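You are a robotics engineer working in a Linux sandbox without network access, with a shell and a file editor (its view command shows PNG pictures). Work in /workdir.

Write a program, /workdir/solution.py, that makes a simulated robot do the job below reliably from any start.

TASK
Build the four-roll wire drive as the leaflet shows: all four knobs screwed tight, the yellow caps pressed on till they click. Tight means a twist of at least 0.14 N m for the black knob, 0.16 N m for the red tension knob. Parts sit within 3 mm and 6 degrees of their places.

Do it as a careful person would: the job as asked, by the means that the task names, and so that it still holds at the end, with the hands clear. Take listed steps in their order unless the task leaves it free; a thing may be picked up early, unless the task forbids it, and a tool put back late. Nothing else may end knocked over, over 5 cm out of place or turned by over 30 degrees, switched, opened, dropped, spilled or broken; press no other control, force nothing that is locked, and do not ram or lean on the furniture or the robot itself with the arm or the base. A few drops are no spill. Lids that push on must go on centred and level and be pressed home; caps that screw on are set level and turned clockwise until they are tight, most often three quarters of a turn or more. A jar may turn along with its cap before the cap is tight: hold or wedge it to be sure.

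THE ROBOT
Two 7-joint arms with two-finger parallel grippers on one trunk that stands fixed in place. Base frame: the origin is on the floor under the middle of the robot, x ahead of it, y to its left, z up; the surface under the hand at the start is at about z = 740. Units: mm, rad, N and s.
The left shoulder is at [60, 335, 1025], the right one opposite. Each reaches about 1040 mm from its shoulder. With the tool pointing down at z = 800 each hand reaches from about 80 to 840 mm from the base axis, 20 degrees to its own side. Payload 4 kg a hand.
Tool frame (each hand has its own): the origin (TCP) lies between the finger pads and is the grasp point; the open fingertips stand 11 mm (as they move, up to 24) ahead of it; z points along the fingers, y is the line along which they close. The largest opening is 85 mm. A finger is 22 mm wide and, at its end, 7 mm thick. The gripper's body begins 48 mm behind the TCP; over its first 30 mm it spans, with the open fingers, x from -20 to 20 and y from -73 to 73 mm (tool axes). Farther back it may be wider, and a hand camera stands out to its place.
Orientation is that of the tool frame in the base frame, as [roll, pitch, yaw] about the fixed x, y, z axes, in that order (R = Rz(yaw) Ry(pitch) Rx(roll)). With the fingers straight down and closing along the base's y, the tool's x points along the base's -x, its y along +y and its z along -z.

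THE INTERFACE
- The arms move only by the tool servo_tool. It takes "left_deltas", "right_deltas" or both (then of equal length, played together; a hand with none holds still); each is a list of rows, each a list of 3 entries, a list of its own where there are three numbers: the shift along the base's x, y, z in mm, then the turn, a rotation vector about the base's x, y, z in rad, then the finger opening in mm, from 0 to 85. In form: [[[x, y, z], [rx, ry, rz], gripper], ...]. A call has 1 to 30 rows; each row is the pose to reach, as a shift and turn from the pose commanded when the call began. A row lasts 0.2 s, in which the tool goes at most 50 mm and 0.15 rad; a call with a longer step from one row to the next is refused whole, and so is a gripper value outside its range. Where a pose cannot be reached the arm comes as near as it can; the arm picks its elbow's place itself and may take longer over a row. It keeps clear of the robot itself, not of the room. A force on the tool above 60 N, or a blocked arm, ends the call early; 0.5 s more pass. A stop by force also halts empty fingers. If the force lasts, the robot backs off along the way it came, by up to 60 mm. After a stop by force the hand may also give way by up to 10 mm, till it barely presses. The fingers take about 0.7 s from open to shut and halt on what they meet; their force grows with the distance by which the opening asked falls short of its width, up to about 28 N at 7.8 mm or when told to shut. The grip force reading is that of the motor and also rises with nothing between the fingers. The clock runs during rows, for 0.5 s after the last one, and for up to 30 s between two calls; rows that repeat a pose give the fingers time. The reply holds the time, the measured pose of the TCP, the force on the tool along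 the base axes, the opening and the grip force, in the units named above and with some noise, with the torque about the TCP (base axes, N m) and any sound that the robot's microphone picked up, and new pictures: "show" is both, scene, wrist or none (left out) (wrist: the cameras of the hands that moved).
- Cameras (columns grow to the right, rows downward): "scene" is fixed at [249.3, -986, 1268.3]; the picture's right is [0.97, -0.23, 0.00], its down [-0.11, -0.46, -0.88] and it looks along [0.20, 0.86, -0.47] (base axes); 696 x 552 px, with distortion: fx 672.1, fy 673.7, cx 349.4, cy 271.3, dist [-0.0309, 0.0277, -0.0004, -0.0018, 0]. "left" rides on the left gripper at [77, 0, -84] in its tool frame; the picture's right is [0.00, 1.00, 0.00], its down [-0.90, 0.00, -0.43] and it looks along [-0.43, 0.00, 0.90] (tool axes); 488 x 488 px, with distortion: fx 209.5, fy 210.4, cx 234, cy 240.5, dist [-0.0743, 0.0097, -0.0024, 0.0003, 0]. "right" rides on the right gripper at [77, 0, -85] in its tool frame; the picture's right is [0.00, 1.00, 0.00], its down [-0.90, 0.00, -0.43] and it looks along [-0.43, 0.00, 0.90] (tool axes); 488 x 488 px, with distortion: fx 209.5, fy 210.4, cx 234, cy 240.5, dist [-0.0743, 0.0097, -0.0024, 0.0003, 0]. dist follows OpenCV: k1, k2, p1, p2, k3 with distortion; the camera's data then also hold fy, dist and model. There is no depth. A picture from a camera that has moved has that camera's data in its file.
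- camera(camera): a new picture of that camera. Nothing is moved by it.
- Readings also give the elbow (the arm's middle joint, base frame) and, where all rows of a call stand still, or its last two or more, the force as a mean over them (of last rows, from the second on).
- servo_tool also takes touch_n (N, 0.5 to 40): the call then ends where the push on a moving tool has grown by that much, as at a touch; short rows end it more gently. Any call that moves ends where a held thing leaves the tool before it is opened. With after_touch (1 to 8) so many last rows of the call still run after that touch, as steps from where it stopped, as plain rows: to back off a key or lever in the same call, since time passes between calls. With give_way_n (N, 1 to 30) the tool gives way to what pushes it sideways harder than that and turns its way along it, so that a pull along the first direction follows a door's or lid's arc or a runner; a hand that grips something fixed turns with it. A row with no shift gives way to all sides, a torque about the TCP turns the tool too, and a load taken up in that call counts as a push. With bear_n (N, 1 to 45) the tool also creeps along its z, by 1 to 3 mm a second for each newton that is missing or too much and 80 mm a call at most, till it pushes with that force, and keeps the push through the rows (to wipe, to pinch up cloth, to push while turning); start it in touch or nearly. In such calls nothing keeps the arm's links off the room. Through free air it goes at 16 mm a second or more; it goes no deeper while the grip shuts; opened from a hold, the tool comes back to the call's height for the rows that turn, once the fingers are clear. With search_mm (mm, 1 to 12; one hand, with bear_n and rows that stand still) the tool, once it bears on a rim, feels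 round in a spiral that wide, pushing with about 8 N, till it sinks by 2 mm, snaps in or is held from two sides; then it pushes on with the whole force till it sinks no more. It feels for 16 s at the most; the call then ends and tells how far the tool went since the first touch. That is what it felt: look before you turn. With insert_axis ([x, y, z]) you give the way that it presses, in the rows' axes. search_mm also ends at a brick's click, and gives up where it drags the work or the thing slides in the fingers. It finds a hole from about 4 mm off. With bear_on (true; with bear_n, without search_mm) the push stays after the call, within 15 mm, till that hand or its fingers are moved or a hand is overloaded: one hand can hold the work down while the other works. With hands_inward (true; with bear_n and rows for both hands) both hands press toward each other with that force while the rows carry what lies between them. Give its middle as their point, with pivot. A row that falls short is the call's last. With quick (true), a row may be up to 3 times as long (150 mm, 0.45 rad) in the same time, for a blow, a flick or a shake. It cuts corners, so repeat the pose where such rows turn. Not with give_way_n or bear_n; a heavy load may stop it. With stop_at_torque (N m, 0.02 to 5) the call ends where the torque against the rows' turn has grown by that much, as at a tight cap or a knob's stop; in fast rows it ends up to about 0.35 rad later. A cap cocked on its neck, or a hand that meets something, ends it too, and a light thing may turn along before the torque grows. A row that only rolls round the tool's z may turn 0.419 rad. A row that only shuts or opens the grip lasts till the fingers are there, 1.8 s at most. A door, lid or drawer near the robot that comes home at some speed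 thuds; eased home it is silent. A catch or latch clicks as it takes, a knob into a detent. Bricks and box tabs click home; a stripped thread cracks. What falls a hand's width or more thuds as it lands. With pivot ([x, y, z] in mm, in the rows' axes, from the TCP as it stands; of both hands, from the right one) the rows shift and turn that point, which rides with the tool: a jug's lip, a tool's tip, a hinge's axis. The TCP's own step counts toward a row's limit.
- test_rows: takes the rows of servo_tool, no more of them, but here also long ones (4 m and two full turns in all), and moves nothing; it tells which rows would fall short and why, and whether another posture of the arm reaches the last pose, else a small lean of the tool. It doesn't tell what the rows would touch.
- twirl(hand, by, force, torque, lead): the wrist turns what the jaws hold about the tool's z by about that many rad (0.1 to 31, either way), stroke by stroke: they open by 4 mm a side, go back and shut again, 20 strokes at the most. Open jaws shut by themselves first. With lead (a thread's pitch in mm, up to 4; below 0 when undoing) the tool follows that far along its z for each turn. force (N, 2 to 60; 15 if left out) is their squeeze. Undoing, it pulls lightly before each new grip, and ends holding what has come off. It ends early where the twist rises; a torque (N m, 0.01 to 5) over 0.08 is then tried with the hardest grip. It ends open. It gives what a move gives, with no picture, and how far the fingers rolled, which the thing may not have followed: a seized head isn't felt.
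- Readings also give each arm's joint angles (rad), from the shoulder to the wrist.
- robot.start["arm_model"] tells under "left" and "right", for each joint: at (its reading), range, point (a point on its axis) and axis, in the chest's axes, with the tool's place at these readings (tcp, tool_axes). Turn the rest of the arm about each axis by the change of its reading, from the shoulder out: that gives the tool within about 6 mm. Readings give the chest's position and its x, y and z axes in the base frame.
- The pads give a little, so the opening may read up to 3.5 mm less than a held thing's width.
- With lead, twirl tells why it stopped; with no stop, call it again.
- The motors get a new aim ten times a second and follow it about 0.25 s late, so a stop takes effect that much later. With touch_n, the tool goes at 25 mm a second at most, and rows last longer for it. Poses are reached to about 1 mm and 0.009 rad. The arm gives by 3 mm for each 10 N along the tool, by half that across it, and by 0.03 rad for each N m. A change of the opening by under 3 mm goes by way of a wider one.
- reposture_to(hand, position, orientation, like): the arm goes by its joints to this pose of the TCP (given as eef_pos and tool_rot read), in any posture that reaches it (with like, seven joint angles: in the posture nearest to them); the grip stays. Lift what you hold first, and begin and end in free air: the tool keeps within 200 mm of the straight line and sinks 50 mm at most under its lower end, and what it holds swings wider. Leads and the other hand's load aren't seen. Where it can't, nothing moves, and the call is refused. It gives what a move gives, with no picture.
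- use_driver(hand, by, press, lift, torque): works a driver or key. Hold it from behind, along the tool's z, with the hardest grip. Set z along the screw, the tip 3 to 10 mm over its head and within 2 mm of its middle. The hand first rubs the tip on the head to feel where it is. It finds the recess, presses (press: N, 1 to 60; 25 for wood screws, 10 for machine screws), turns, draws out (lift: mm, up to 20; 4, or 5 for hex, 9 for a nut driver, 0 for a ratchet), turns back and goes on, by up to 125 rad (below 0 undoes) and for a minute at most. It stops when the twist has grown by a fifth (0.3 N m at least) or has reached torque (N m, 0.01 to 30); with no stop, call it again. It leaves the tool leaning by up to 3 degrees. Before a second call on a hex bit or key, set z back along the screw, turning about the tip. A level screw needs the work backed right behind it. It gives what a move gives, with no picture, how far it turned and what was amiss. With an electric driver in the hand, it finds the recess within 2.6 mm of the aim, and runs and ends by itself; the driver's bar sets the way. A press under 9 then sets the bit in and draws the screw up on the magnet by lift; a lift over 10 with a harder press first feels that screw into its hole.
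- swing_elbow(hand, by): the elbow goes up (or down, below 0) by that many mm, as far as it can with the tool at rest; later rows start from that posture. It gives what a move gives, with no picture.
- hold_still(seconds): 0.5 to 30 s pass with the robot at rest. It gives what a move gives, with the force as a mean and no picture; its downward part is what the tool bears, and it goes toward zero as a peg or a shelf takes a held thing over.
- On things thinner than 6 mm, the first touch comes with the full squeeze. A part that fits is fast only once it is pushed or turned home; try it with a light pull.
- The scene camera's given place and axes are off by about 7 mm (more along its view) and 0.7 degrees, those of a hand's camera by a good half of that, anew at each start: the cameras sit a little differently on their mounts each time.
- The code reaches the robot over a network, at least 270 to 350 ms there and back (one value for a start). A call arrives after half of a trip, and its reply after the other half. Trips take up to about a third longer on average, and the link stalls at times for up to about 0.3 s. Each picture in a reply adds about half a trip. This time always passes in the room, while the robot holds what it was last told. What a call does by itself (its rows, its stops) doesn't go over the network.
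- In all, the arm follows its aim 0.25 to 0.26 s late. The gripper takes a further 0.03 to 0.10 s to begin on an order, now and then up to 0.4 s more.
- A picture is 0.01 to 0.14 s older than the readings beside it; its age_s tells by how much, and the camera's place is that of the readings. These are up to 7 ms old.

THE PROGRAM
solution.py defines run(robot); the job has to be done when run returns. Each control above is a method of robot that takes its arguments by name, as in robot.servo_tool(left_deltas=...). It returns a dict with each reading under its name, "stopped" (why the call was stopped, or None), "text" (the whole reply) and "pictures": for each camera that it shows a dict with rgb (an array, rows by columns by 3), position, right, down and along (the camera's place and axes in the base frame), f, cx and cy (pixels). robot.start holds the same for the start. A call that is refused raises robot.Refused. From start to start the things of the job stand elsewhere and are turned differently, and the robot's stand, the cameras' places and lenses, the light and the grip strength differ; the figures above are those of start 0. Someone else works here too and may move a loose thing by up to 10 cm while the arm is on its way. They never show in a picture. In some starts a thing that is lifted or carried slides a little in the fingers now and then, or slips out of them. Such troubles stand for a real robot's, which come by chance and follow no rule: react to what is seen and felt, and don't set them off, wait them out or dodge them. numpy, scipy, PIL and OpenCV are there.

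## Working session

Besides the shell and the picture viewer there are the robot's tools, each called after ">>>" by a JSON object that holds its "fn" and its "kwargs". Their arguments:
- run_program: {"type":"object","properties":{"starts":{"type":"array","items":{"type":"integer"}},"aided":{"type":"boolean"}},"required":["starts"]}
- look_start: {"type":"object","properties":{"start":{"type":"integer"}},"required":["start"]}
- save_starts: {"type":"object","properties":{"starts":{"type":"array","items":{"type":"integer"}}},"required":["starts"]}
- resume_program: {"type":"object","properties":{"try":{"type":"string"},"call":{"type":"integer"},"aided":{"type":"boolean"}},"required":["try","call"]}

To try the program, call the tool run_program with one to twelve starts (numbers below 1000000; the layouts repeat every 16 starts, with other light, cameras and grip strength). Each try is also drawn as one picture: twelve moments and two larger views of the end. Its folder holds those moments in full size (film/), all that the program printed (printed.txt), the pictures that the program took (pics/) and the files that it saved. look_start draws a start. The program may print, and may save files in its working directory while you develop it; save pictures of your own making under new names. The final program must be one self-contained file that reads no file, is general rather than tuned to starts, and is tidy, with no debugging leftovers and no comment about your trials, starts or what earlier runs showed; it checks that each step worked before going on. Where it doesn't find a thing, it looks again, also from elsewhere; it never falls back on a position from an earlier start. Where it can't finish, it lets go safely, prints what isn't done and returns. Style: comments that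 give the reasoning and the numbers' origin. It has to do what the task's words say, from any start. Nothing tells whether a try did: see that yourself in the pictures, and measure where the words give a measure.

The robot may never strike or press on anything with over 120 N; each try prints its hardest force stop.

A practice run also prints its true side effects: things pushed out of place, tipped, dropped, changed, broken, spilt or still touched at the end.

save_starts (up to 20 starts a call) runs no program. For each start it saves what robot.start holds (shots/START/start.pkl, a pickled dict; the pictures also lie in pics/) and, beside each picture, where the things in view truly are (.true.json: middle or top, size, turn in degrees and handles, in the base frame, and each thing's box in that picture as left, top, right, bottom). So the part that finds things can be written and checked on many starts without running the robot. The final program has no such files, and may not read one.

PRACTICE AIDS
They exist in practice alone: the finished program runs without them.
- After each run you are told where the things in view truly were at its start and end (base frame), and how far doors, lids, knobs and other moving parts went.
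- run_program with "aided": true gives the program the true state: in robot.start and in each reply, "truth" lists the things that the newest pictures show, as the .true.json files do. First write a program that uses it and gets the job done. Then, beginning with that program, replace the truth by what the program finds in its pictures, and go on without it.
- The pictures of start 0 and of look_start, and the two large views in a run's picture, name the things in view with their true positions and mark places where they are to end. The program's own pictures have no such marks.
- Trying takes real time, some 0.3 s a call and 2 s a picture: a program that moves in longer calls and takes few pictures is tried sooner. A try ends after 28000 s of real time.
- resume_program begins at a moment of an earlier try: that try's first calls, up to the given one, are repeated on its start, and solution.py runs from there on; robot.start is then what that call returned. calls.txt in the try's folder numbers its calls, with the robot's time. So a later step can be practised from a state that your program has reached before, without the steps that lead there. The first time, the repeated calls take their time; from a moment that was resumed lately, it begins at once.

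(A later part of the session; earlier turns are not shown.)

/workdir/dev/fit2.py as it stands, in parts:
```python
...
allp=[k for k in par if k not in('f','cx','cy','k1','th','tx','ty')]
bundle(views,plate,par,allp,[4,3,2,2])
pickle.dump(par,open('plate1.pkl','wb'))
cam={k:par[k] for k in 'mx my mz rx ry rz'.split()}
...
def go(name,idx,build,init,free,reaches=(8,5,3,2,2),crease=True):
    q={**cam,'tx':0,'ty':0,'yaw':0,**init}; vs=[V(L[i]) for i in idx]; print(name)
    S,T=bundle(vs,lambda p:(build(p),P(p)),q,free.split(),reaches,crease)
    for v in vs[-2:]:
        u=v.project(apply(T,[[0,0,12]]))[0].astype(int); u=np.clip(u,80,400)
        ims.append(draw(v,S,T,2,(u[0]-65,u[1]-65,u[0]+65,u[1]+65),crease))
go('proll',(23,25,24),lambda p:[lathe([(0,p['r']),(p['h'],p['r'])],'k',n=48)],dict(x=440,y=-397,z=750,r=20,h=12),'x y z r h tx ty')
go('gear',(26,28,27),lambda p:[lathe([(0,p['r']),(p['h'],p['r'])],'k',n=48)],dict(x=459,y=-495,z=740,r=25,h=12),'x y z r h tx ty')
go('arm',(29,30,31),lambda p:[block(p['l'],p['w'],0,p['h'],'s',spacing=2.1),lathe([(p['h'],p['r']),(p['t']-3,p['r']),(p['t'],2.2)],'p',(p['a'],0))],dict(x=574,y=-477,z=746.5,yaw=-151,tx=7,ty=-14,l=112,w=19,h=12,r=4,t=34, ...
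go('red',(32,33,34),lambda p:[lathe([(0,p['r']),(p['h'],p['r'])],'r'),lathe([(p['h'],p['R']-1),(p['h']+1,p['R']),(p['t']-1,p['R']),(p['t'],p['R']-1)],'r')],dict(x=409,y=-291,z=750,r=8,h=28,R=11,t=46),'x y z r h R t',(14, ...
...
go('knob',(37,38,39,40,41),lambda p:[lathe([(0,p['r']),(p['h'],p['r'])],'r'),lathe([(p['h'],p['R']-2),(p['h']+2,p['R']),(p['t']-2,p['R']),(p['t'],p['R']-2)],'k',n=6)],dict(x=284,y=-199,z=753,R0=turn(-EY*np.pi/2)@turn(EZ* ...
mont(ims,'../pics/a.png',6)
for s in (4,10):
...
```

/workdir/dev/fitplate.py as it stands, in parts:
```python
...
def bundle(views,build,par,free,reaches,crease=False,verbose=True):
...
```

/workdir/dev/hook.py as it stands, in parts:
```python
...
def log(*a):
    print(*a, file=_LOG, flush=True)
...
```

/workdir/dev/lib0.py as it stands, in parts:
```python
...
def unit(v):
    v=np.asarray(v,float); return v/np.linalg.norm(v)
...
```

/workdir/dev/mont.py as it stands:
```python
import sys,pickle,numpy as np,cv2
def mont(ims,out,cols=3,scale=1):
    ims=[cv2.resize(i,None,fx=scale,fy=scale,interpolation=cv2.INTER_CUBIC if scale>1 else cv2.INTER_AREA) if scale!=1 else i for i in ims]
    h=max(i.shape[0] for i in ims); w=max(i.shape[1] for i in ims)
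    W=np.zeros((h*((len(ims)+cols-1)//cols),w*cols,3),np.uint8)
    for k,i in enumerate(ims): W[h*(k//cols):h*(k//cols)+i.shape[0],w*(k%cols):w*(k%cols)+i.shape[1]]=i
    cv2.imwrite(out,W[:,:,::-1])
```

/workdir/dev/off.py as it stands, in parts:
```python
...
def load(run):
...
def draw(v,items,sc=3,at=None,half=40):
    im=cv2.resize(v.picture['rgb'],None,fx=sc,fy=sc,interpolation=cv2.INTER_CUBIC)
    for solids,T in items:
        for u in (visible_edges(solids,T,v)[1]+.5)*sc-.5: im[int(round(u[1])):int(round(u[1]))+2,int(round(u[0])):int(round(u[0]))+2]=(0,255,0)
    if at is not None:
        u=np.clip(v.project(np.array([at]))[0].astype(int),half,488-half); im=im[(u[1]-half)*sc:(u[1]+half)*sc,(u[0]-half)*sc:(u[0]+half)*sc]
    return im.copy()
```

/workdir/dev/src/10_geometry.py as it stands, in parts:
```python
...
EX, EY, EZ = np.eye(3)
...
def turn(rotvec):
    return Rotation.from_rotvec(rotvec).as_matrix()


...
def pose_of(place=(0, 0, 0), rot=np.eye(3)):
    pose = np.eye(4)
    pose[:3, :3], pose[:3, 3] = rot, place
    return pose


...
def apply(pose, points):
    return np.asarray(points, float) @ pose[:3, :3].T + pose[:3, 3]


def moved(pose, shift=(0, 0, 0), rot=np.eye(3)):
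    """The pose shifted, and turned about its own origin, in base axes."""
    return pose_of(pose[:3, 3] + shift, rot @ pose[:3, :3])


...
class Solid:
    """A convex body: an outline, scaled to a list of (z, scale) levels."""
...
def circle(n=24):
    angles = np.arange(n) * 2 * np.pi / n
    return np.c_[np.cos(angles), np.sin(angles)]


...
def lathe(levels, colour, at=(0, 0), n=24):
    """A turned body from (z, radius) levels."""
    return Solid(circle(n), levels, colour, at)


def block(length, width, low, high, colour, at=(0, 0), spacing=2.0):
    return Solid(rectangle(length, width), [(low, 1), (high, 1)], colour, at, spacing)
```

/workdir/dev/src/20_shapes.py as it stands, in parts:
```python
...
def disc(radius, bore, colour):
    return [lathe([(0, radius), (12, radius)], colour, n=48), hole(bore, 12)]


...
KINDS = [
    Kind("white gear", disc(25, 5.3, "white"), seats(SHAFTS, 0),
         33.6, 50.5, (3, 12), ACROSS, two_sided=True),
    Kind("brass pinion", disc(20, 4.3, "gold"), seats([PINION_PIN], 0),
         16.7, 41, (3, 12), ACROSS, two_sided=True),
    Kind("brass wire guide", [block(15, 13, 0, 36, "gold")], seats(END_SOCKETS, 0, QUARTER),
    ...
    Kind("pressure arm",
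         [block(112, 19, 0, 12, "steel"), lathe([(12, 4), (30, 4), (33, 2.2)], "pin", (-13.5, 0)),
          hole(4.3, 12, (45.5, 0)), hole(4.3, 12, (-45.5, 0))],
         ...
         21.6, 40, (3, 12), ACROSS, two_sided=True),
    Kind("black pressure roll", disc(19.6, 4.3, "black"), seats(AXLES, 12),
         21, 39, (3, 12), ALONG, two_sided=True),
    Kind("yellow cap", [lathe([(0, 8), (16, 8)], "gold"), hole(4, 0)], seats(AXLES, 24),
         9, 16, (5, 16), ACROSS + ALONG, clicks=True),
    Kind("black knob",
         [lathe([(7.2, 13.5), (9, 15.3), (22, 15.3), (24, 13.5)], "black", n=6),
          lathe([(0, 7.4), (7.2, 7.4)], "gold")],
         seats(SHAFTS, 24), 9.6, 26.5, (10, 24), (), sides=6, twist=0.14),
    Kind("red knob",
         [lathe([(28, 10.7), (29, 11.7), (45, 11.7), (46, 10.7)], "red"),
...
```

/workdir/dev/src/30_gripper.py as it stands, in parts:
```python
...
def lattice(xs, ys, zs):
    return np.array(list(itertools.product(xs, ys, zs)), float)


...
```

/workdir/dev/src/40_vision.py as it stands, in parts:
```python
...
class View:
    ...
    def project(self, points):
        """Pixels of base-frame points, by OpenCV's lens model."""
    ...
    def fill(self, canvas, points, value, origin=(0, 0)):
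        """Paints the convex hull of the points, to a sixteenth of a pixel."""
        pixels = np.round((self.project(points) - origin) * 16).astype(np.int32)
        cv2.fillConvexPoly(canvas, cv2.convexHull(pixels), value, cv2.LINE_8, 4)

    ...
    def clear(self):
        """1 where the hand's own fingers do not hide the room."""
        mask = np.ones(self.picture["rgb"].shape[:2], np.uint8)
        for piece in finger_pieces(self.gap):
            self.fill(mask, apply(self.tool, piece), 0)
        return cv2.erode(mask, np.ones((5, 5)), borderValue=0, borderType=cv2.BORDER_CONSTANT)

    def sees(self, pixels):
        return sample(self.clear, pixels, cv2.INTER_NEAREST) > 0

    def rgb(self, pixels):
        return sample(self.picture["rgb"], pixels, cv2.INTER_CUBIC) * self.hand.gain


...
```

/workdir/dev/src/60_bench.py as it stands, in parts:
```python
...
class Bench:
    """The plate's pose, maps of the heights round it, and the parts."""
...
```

View /workdir/pics/b.png

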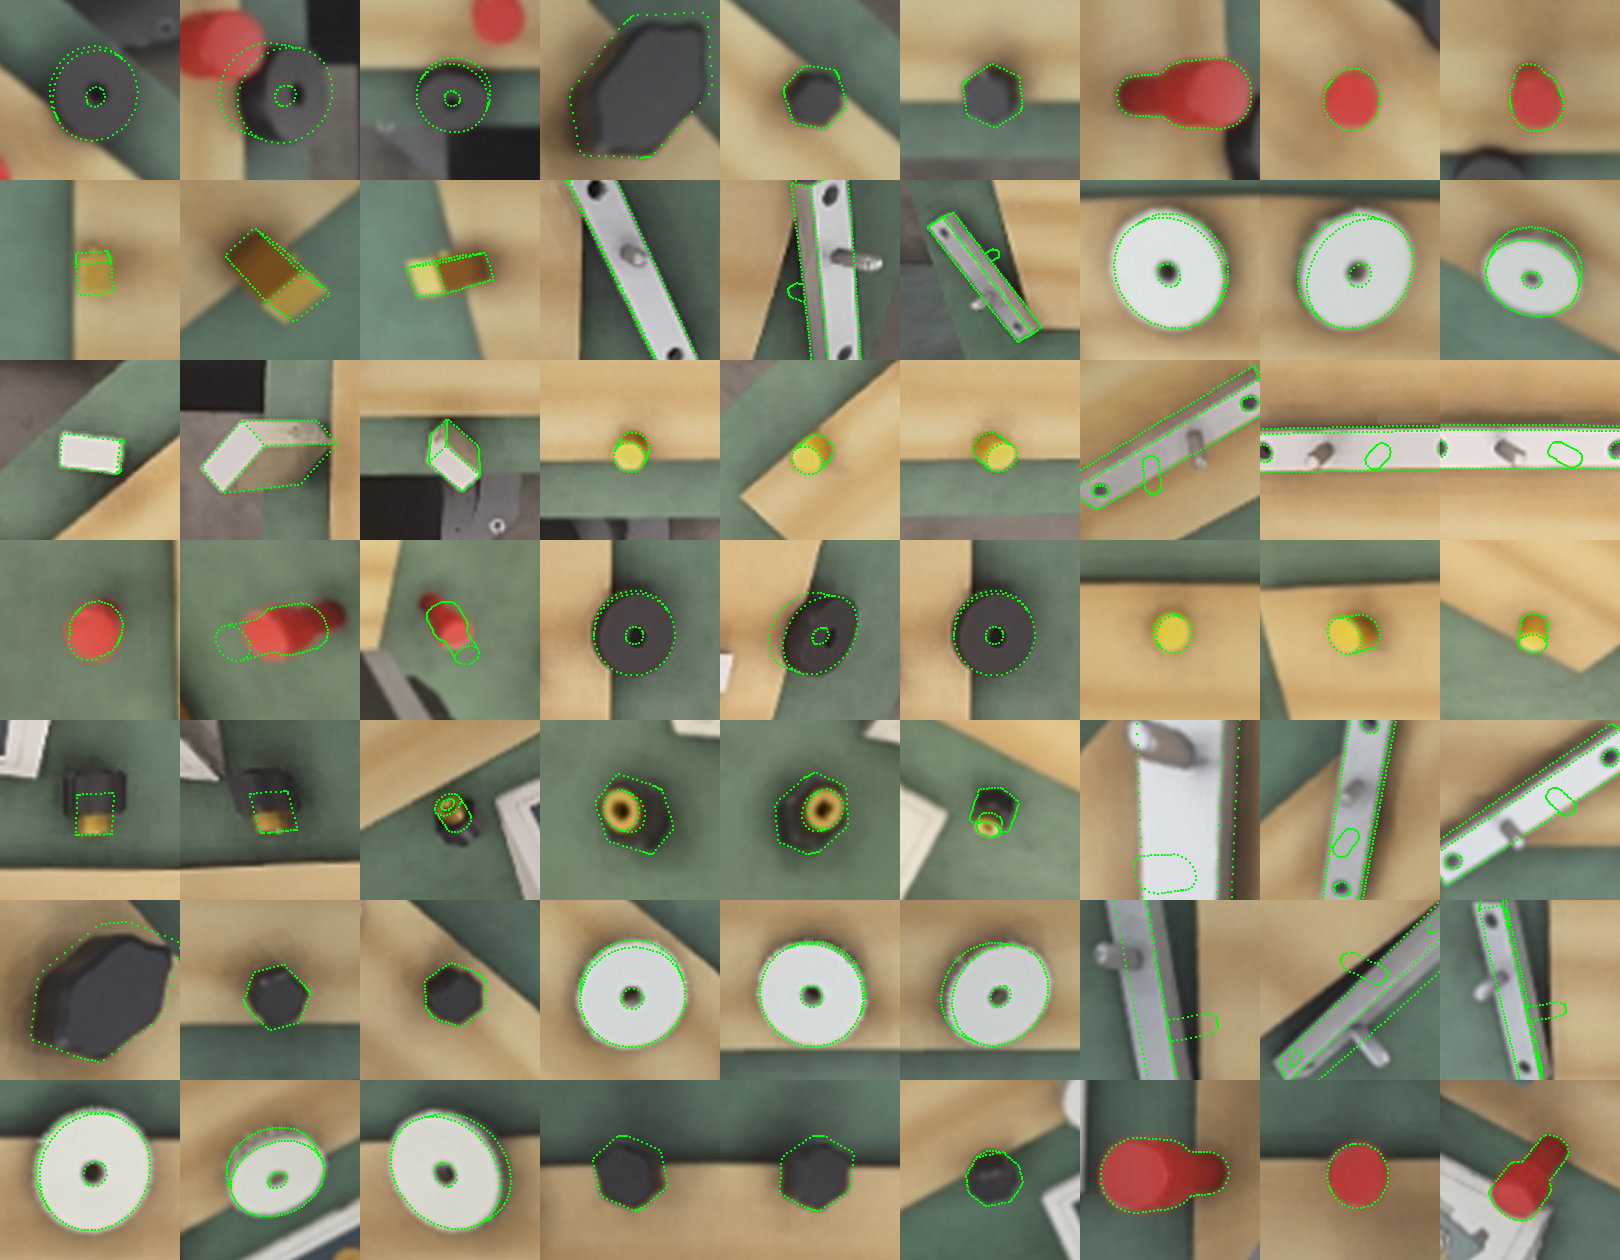

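View /workdir/pics/a.png

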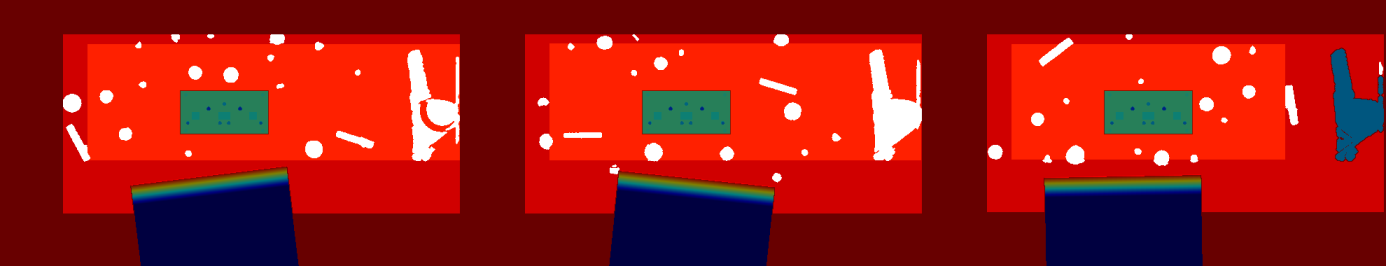

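```bash
cd /workdir/dev && cat > fit3.py <<'EOF'
src=open('fit2.py').read().split("go('proll'")[0].replace("pickle.dump(par,open('plate1.pkl','wb'))","").replace("bundle(views,plate,par,allp,[4,3,2,2])","par=pickle.load(open('plate1.pkl','rb'))").replace("vs[-2:]","vs").replace("draw(v,S,T,2,(u[0]-65,u[1]-65,u[0]+65,u[1]+65),crease)","(255*(draw(v,S,T,4,(u[0]-40,u[1]-40,u[0]+40,u[1]+40),crease)/255)**.6).astype(np.uint8)")
exec(src)
go('knob',(37,38,39,40,41),lambda p:[lathe([(0,p['r']),(p['h'],p['r'])],'r'),lathe([(p['h'],p['r2']),(p['h2'],p['r2'])],'k'),lathe([(p['h2'],p['R']),(p['t'],p['R'])],'k',n=6)],dict(x=284,y=-199,z=753,R0=turn(-EY*np.pi/2)@turn(EZ*np.pi/2),r=7.4,h=7.2,r2=9,h2=12,R=15,t=24),'x y z yaw r h R t r2 h2',(4,3,2,2))
go('arm',(29,30,31),lambda p:[block(p['l'],p['w'],0,p['h'],'s',spacing=2.1),lathe([(p['h'],p['r']),(p['t']-3,p['r']),(p['t'],2.2)],'p',(p['a'],0))],dict(x=574,y=-477,z=746.5,yaw=-151,tx=7,ty=-14,l=112,w=19,h=12,r=4,t=34,a=-14),'x y z yaw tx ty l w h r t a',(14,10,8,5,3,2,2))
mont(ims,'../pics/a.png',5)
EOF
python3 fit3.py; cat > t_leaf.py <<'EOF'
from off import *
ims0,M=pickle.load(open('mos.pkl','rb'))
for s in range(0,12,2):
    hands,views,truth=load(f'007_start{s}'); P,m=M[s]; P=moved(P,EZ*0.4)
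    for h,(a,b) in zip(hands,m): h.mount,h.gain=a,b
    B=Bench(P,views[2:]); sl,x0,a,b=B.foot; n=unit((1,-sl,0)); t=unit((sl,1,0)); best=[]
    for ang in range(54,76,2):
      for d in range(-12,13,2):
        U,W=np.meshgrid(np.arange(a+10,b-10,1.5),np.arange(5,130,1.5)); up=n*np.cos(np.radians(ang))+EZ*np.sin(np.radians(ang))
        G=apply(P,n*(x0*n[0]+d)-48*EZ+U[...,None]*t+W[...,None]*up); I=[]
        for v in views:
            u=v.project(G); g=v.rgb(u).mean(2); g-=cv2.GaussianBlur(g,(0,0),6); g[~v.sees(u)]=0; I.append(g)
        I=np.array(I); best.append((((I.sum(0)**2).sum()/(I**2).sum()).round(2),ang,d))
    print(s,sorted(best)[::-1][:3])
EOF
python3 t_leaf.py
```

```text
knob
{'x': 284.29, 'y': -199.21, 'z': 752.94, 'yaw': -0.27, 'r': 7.44, 'h': 7.12, 'R': 13.64, 't': 23.89, 'r2': 9.63, 'h2': 11.41} med 0.386
per view px shift [[-0.05, 0.09], [-0.01, 0.29], [-0.08, 0.03], [-0.08, -0.04], [-0.05, -0.04]]
arm
{'x': 572.33, 'y': -475.67, 'z': 746.18, 'yaw': -151.07, 'tx': 16.31, 'ty': -0.28, 'l': 111.59, 'w': 18.87, 'h': 11.22, 'r': 3.92, 't': 31.26, 'a': -13.92} med 0.093
per view px shift [[-0.02, 0.05], [0.01, -0.0], [0.01, -0.01]]
0 [(np.float64(5.58), 60, 4), (np.float64(5.45), 62, 6), (np.float64(5.44), 58, 2)]
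2 [(np.float64(5.63), 58, 4), (np.float64(5.56), 60, 6), (np.float64(5.54), 56, 2)]
4 [(np.float64(5.2), 60, 4), (np.float64(5.15), 58, 2), (np.float64(5.07), 62, 6)]
6 [(np.float64(5.96), 60, 4), (np.float64(5.89), 58, 2), (np.float64(5.8), 58, 4)]
8 [(np.float64(6.29), 60, 4), (np.float64(6.11), 62, 6), (np.float64(6.1), 58, 2)]
10 [(np.float64(5.89), 60, 4), (np.float64(5.77), 62, 6), (np.float64(5.75), 58, 2)]
```

View /workdir/pics/a.png

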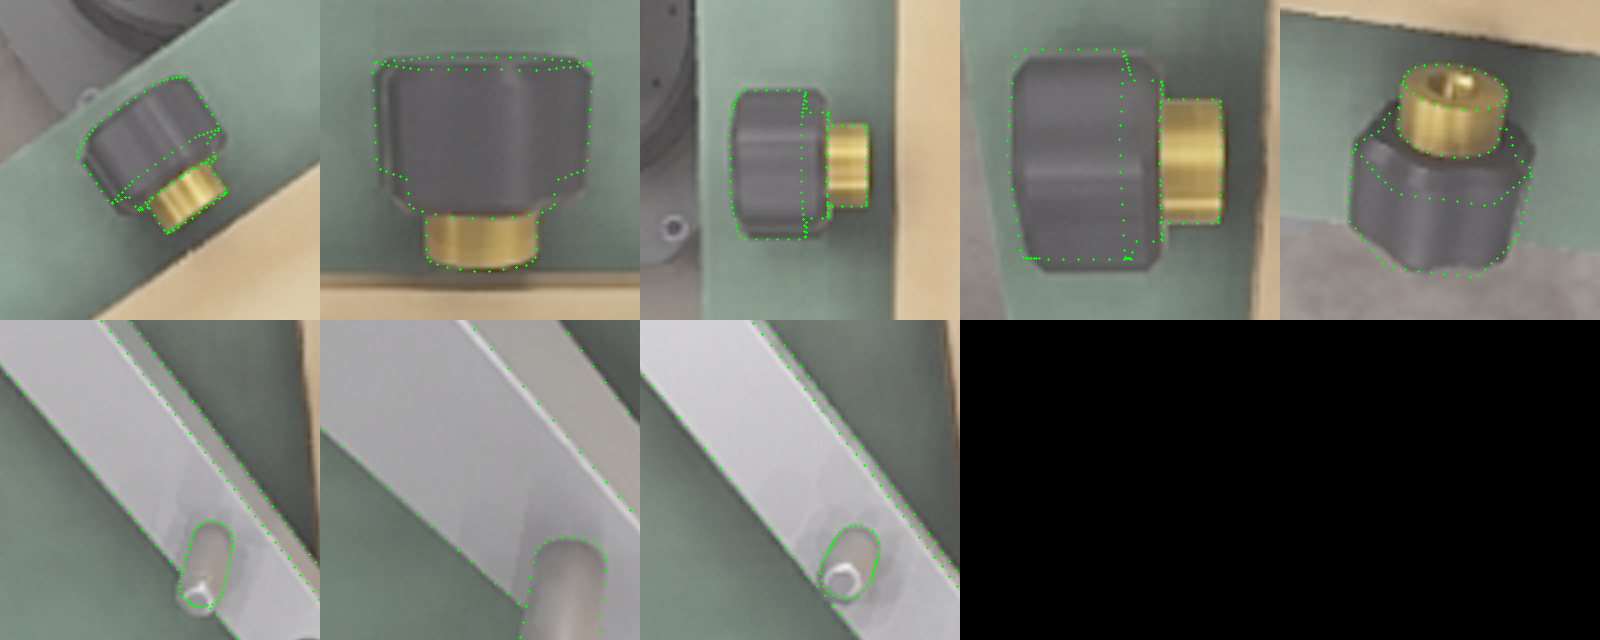

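```bash
cd /workdir/dev && python3 - <<'EOF'
exec(open('fit3.py').read().split("go('knob'")[0])
def knob(p):
    a=np.arange(24)*np.pi/12; r=1-p['e']*np.tile([0,.75,1,.75],6); o=np.c_[np.cos(a+p['ph']/10),np.sin(a+p['ph']/10)]*r[:,None]
    return [lathe([(0,p['r']),(p['h'],p['r'])],'r'),Solid(o,[(p['h'],p['r2']),(10.5,p['R']),(21.5,p['R']),(p['t'],p['r3'])],'k')]
for ph in (0,2.6,5.2):
  go('knob',(37,38,39,40,41),knob,dict(x=284,y=-199,z=753,R0=turn(-EY*np.pi/2),r=7.4,h=7.2,r2=11,r3=12.5,R=14,t=24,e=.1,ph=ph),'x y z yaw r h R t r2 r3 e ph',(4,3,2,2,1.5))
mont(ims,'../pics/a.png',5)
import json
print({t['name']:t['size'] for t in json.load(open('../shots/1/pics/000_scene.true.json'))['things']})
EOF
cat > t_col.py <<'EOF'
from off import *
ims0,M=pickle.load(open('mos.pkl','rb')); D={}
def feat(rgb):
    r,g,b=np.log(rgb+10).T; return np.c_[r-g,g-b,g]
for s in range(12):
    hands,views,truth=load(f'007_start{s}'); P,m=M[s]; P=moved(P,EZ*0.4)
    for h,(a,b) in zip(hands,m): h.mount,h.gain=a,b
    for v in views[2:]:
        im=v.picture['rgb']*v.hand.gain; ok=v.clear.copy(); v.fill(ok,apply(P,PLATE_BODY.corners),0)
        for t in truth:
            if t['tilt']>1: continue
            k=[k for k in KINDS if k.name.split()[-1]==t['name'].split()[-1] and k.name[:5]==t['name'][:5]][0]
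            T=pose_of(t['centre']-k.middle,turn(EZ*np.radians(t['yaw']))); m=np.zeros_like(ok)
            if unit(v.eye-T[:3,3])[2]<.65: continue
            for so in (k.solids if 'red' in k.name else k.solids[:1]): v.fill(m,apply(T,so.corners),1)
            m=cv2.erode(m,np.ones((5,5))); D.setdefault(k.name,[]).append(feat(im[(m&ok)>0]))
        for name,boxes in (('wood',[((-190,130),(-385,385),-50)]),('green',[((-225,170),(395,510),-60),((-225,170),(-460,-395),-60),((-226,-200),(-460,460),-60),((140,160),(-460,460),-60)]),('blue',[((-58,58),(-120,120),0)])):
            m=np.zeros_like(ok)
            for xs,ys,z in boxes:
                u=v.project(apply(P,lattice(np.arange(*xs,3),np.arange(*ys,3),[z]))); u=u[v.sees(u)].round().astype(int); m[u[:,1],u[:,0]]=1
            D.setdefault(name,[]).append(feat(im[(m&(ok|(name=='blue')))>0]))
for k,f in D.items():
    f=np.vstack(f); D[k]=f; print(f'{k:20s}',len(f),*[np.percentile(f[:,i],[1,10,50,90,99]) for i in range(3)])
im=np.full((3,700,900,3),255,np.uint8); cols=[(0,200,200),(200,160,0),(255,120,0),(0,200,200),(120,120,255),(120,120,255),(0,0,0),(230,230,0),(0,0,0),(255,0,0)]
C={k.name:c for k,c in zip(KINDS,cols)}; C={'wood':(150,90,40),'green':(0,160,0),'blue':(0,0,200),**C}
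for k,c in C.items():
    f=D[k][np.random.permutation(len(D[k]))[:4000 if k in('wood','green') else 1200]]
    for a,b,g in f:
        cv2.circle(im[0],(int(300+a*500),int(600-b*500)),1,c,-1); cv2.circle(im[1],(int(200+(b-.5*a)*600),int(700-(g-3.2)*280)),1,c,-1)
mont(list(im[:2]),'../pics/b.png',2)
EOF
python3 t_col.py
```

```text
knob
{'x': 284.2, 'y': -199.25, 'z': 752.66, 'yaw': 0.15, 'r': 7.47, 'h': 7.15, 'R': 14.07, 't': 23.96, 'r2': 10.9, 'r3': 12.13, 'e': 0.06, 'ph': 2.54} med 0.278
per view px shift [[0.0, 0.08], [0.08, 0.27], [-0.08, 0.05], [-0.14, -0.02], [0.02, -0.04]]
knob
{'x': 284.17, 'y': -199.26, 'z': 752.61, 'yaw': 0.21, 'r': 7.47, 'h': 7.15, 'R': 14.1, 't': 24.03, 'r2': 11.67, 'r3': 12.33, 'e': 0.13, 'ph': 2.69} med 0.305
per view px shift [[-0.03, 0.1], [0.11, 0.27], [-0.13, 0.06], [-0.15, -0.02], [-0.0, -0.04]]
knob
{'x': 284.15, 'y': -199.27, 'z': 752.59, 'yaw': 0.21, 'r': 7.46, 'h': 7.18, 'R': 14.1, 't': 24.0, 'r2': 12.54, 'r3': 12.31, 'e': 0.12, 'ph': 2.68} med 0.298
per view px shift [[-0.03, 0.1], [0.12, 0.36], [-0.11, 0.06], [-0.16, -0.02], [0.02, -0.03]]
{'brass pinion': [41.0, 41.0, 12.0], 'white wire guide': [24.0, 13.0, 36.0], 'white gear': [51.0, 51.0, 12.0], 'grooved drive roll': [40.0, 40.0, 12.0], 'pressure arm': [112.0, 19.0, 34.0], 'black pressure roll': [40.0, 40.0, 12.0], 'brass wire guide': [15.0, 13.0, 36.0], 'black knob': [27.0, 27.0, 24.0], 'yellow axle cap': [16.0, 16.0, 16.0], 'red tension knob': [23.0, 23.0, 46.0]}Traceback (most recent call last):
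  File "/workdir/dev/t_col.py", line 12, in <module>
    k=[k for k in KINDS if k.name.split()[-1]==t['name'].split()[-1] and k.name[:5]==t['name'][:5]][0]
      ~~~~~~~~~~~~~~~~~~~~~~~~~~~~~~~~~~~~~~~~~~~~~~~~~~~~~~~~~~~~~~~~~~~~~~~~~~~~~~~~~~~~~~~~~~~~~^^^
IndexError: list index out of range
```

View /workdir/pics/b.png

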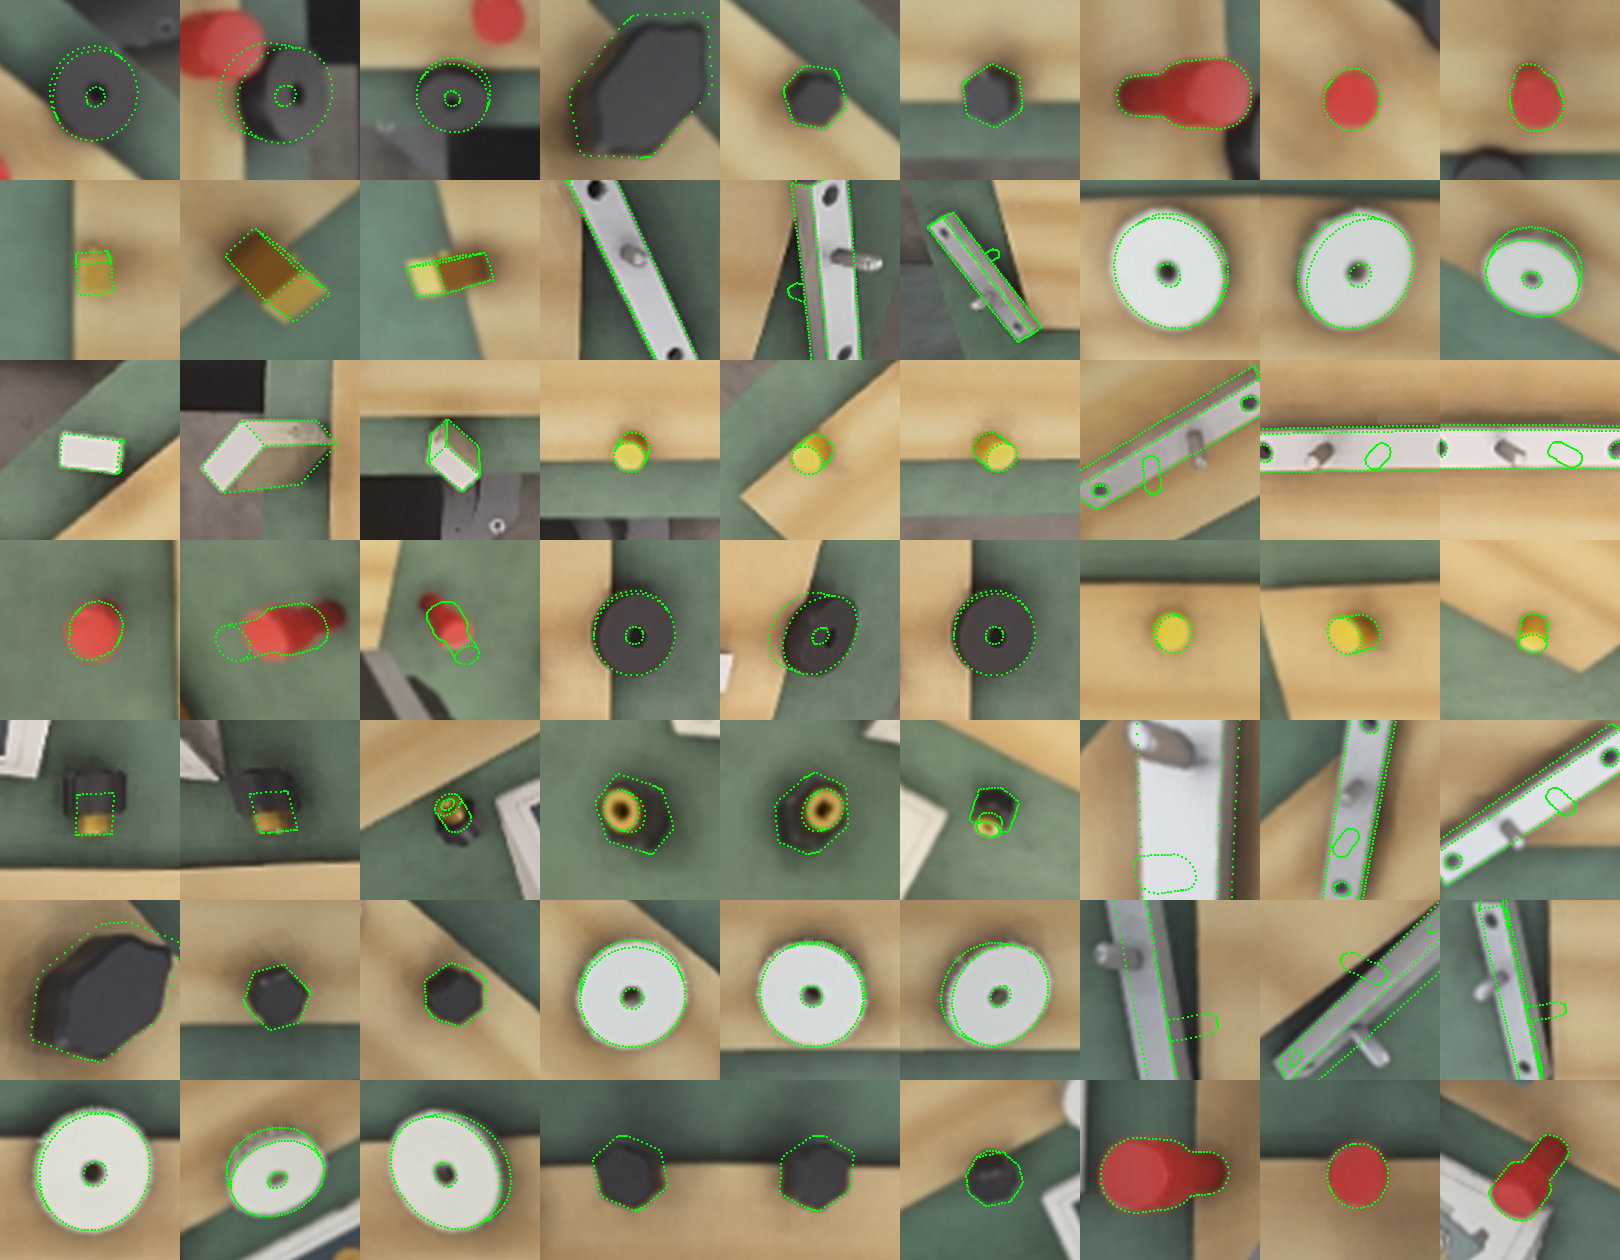

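```bash
cd /workdir/dev && python3 - <<'EOF'
s=open('src/20_shapes.py').read()
s=s.replace('"yellow cap"','"yellow axle cap"').replace('"red knob"','"red tension knob"')
s=s.replace("[(7.2, 13.5), (9, 15.3), (22, 15.3), (24, 13.5)]","[(7.2, 12), (10.5, 14.4), (21.5, 14.4), (24, 12.6)]").replace("26.5, (10, 24), (), sides=6, twist","26.7, (10, 24), (), twist")
s=s.replace("(30, 4), (33, 2.2)","(31, 4), (34, 2.2)").replace("21, 39,","22, 39.5,").replace("disc(19.6,","disc(19.8,").replace("9, 16, (5","10, 16, (5")
open('src/20_shapes.py','w').write(s)
EOF
python3 t_col.py
```

```text
brass pinion         40948 [0.01 0.07 0.2  0.27 0.38] [0.11 0.52 0.71 0.77 0.97] [3.93 4.62 5.02 5.3  5.44]
white wire guide     20108 [-0.02  0.    0.04  0.1   0.14] [-0.01  0.04  0.11  0.18  0.24] [4.52 4.81 5.26 5.45 5.53]
white gear           114444 [-0.02 -0.01  0.02  0.05  0.11] [0.01 0.03 0.07 0.1  0.2 ] [4.22 5.13 5.35 5.46 5.51]
grooved drive roll   68959 [-0.03 -0.01  0.02  0.08  0.16] [-0.03  0.    0.03  0.07  0.17] [3.79 4.62 5.1  5.39 5.5 ]
pressure arm         99003 [-0.02 -0.01  0.02  0.08  0.15] [-0.02  0.    0.03  0.09  0.17] [4.17 4.81 5.23 5.4  5.47]
brass wire guide     29563 [0.01 0.13 0.28 0.37 0.41] [0.24 0.54 0.73 0.84 0.94] [4.18 4.45 4.76 5.23 5.47]
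black knob           24469 [-0.01  0.01  0.04  0.12  0.19] [-0.03 -0.01  0.02  0.09  0.21] [3.81 4.01 4.27 4.45 4.87]
yellow axle cap      7063 [0.06 0.08 0.16 0.27 0.31] [0.57 0.77 0.97 1.12 1.2 ] [4.23 4.61 5.17 5.35 5.42]
red tension knob     22102 [0.62 0.82 0.96 1.09 1.15] [0.05 0.08 0.11 0.19 0.26] [3.76 3.91 4.28 4.51 4.75]
wood                 2008696 [0.01 0.11 0.16 0.21 0.33] [0.01 0.26 0.32 0.37 0.64] [4.21 4.83 5.1  5.23 5.38]
green                800525 [-0.21 -0.19 -0.14  0.03  0.24] [0.02 0.13 0.17 0.21 0.49] [4.08 4.57 4.83 5.01 5.34]
blue                 384741 [-0.29 -0.26 -0.21 -0.04  0.03] [-0.14 -0.13 -0.1  -0.02  0.03] [4.16 4.49 4.7  4.88 5.31]
black pressure roll  54143 [0.01 0.03 0.06 0.12 0.17] [-0.04 -0.02  0.01  0.05  0.13] [3.59 3.92 4.2  4.38 4.51]
```

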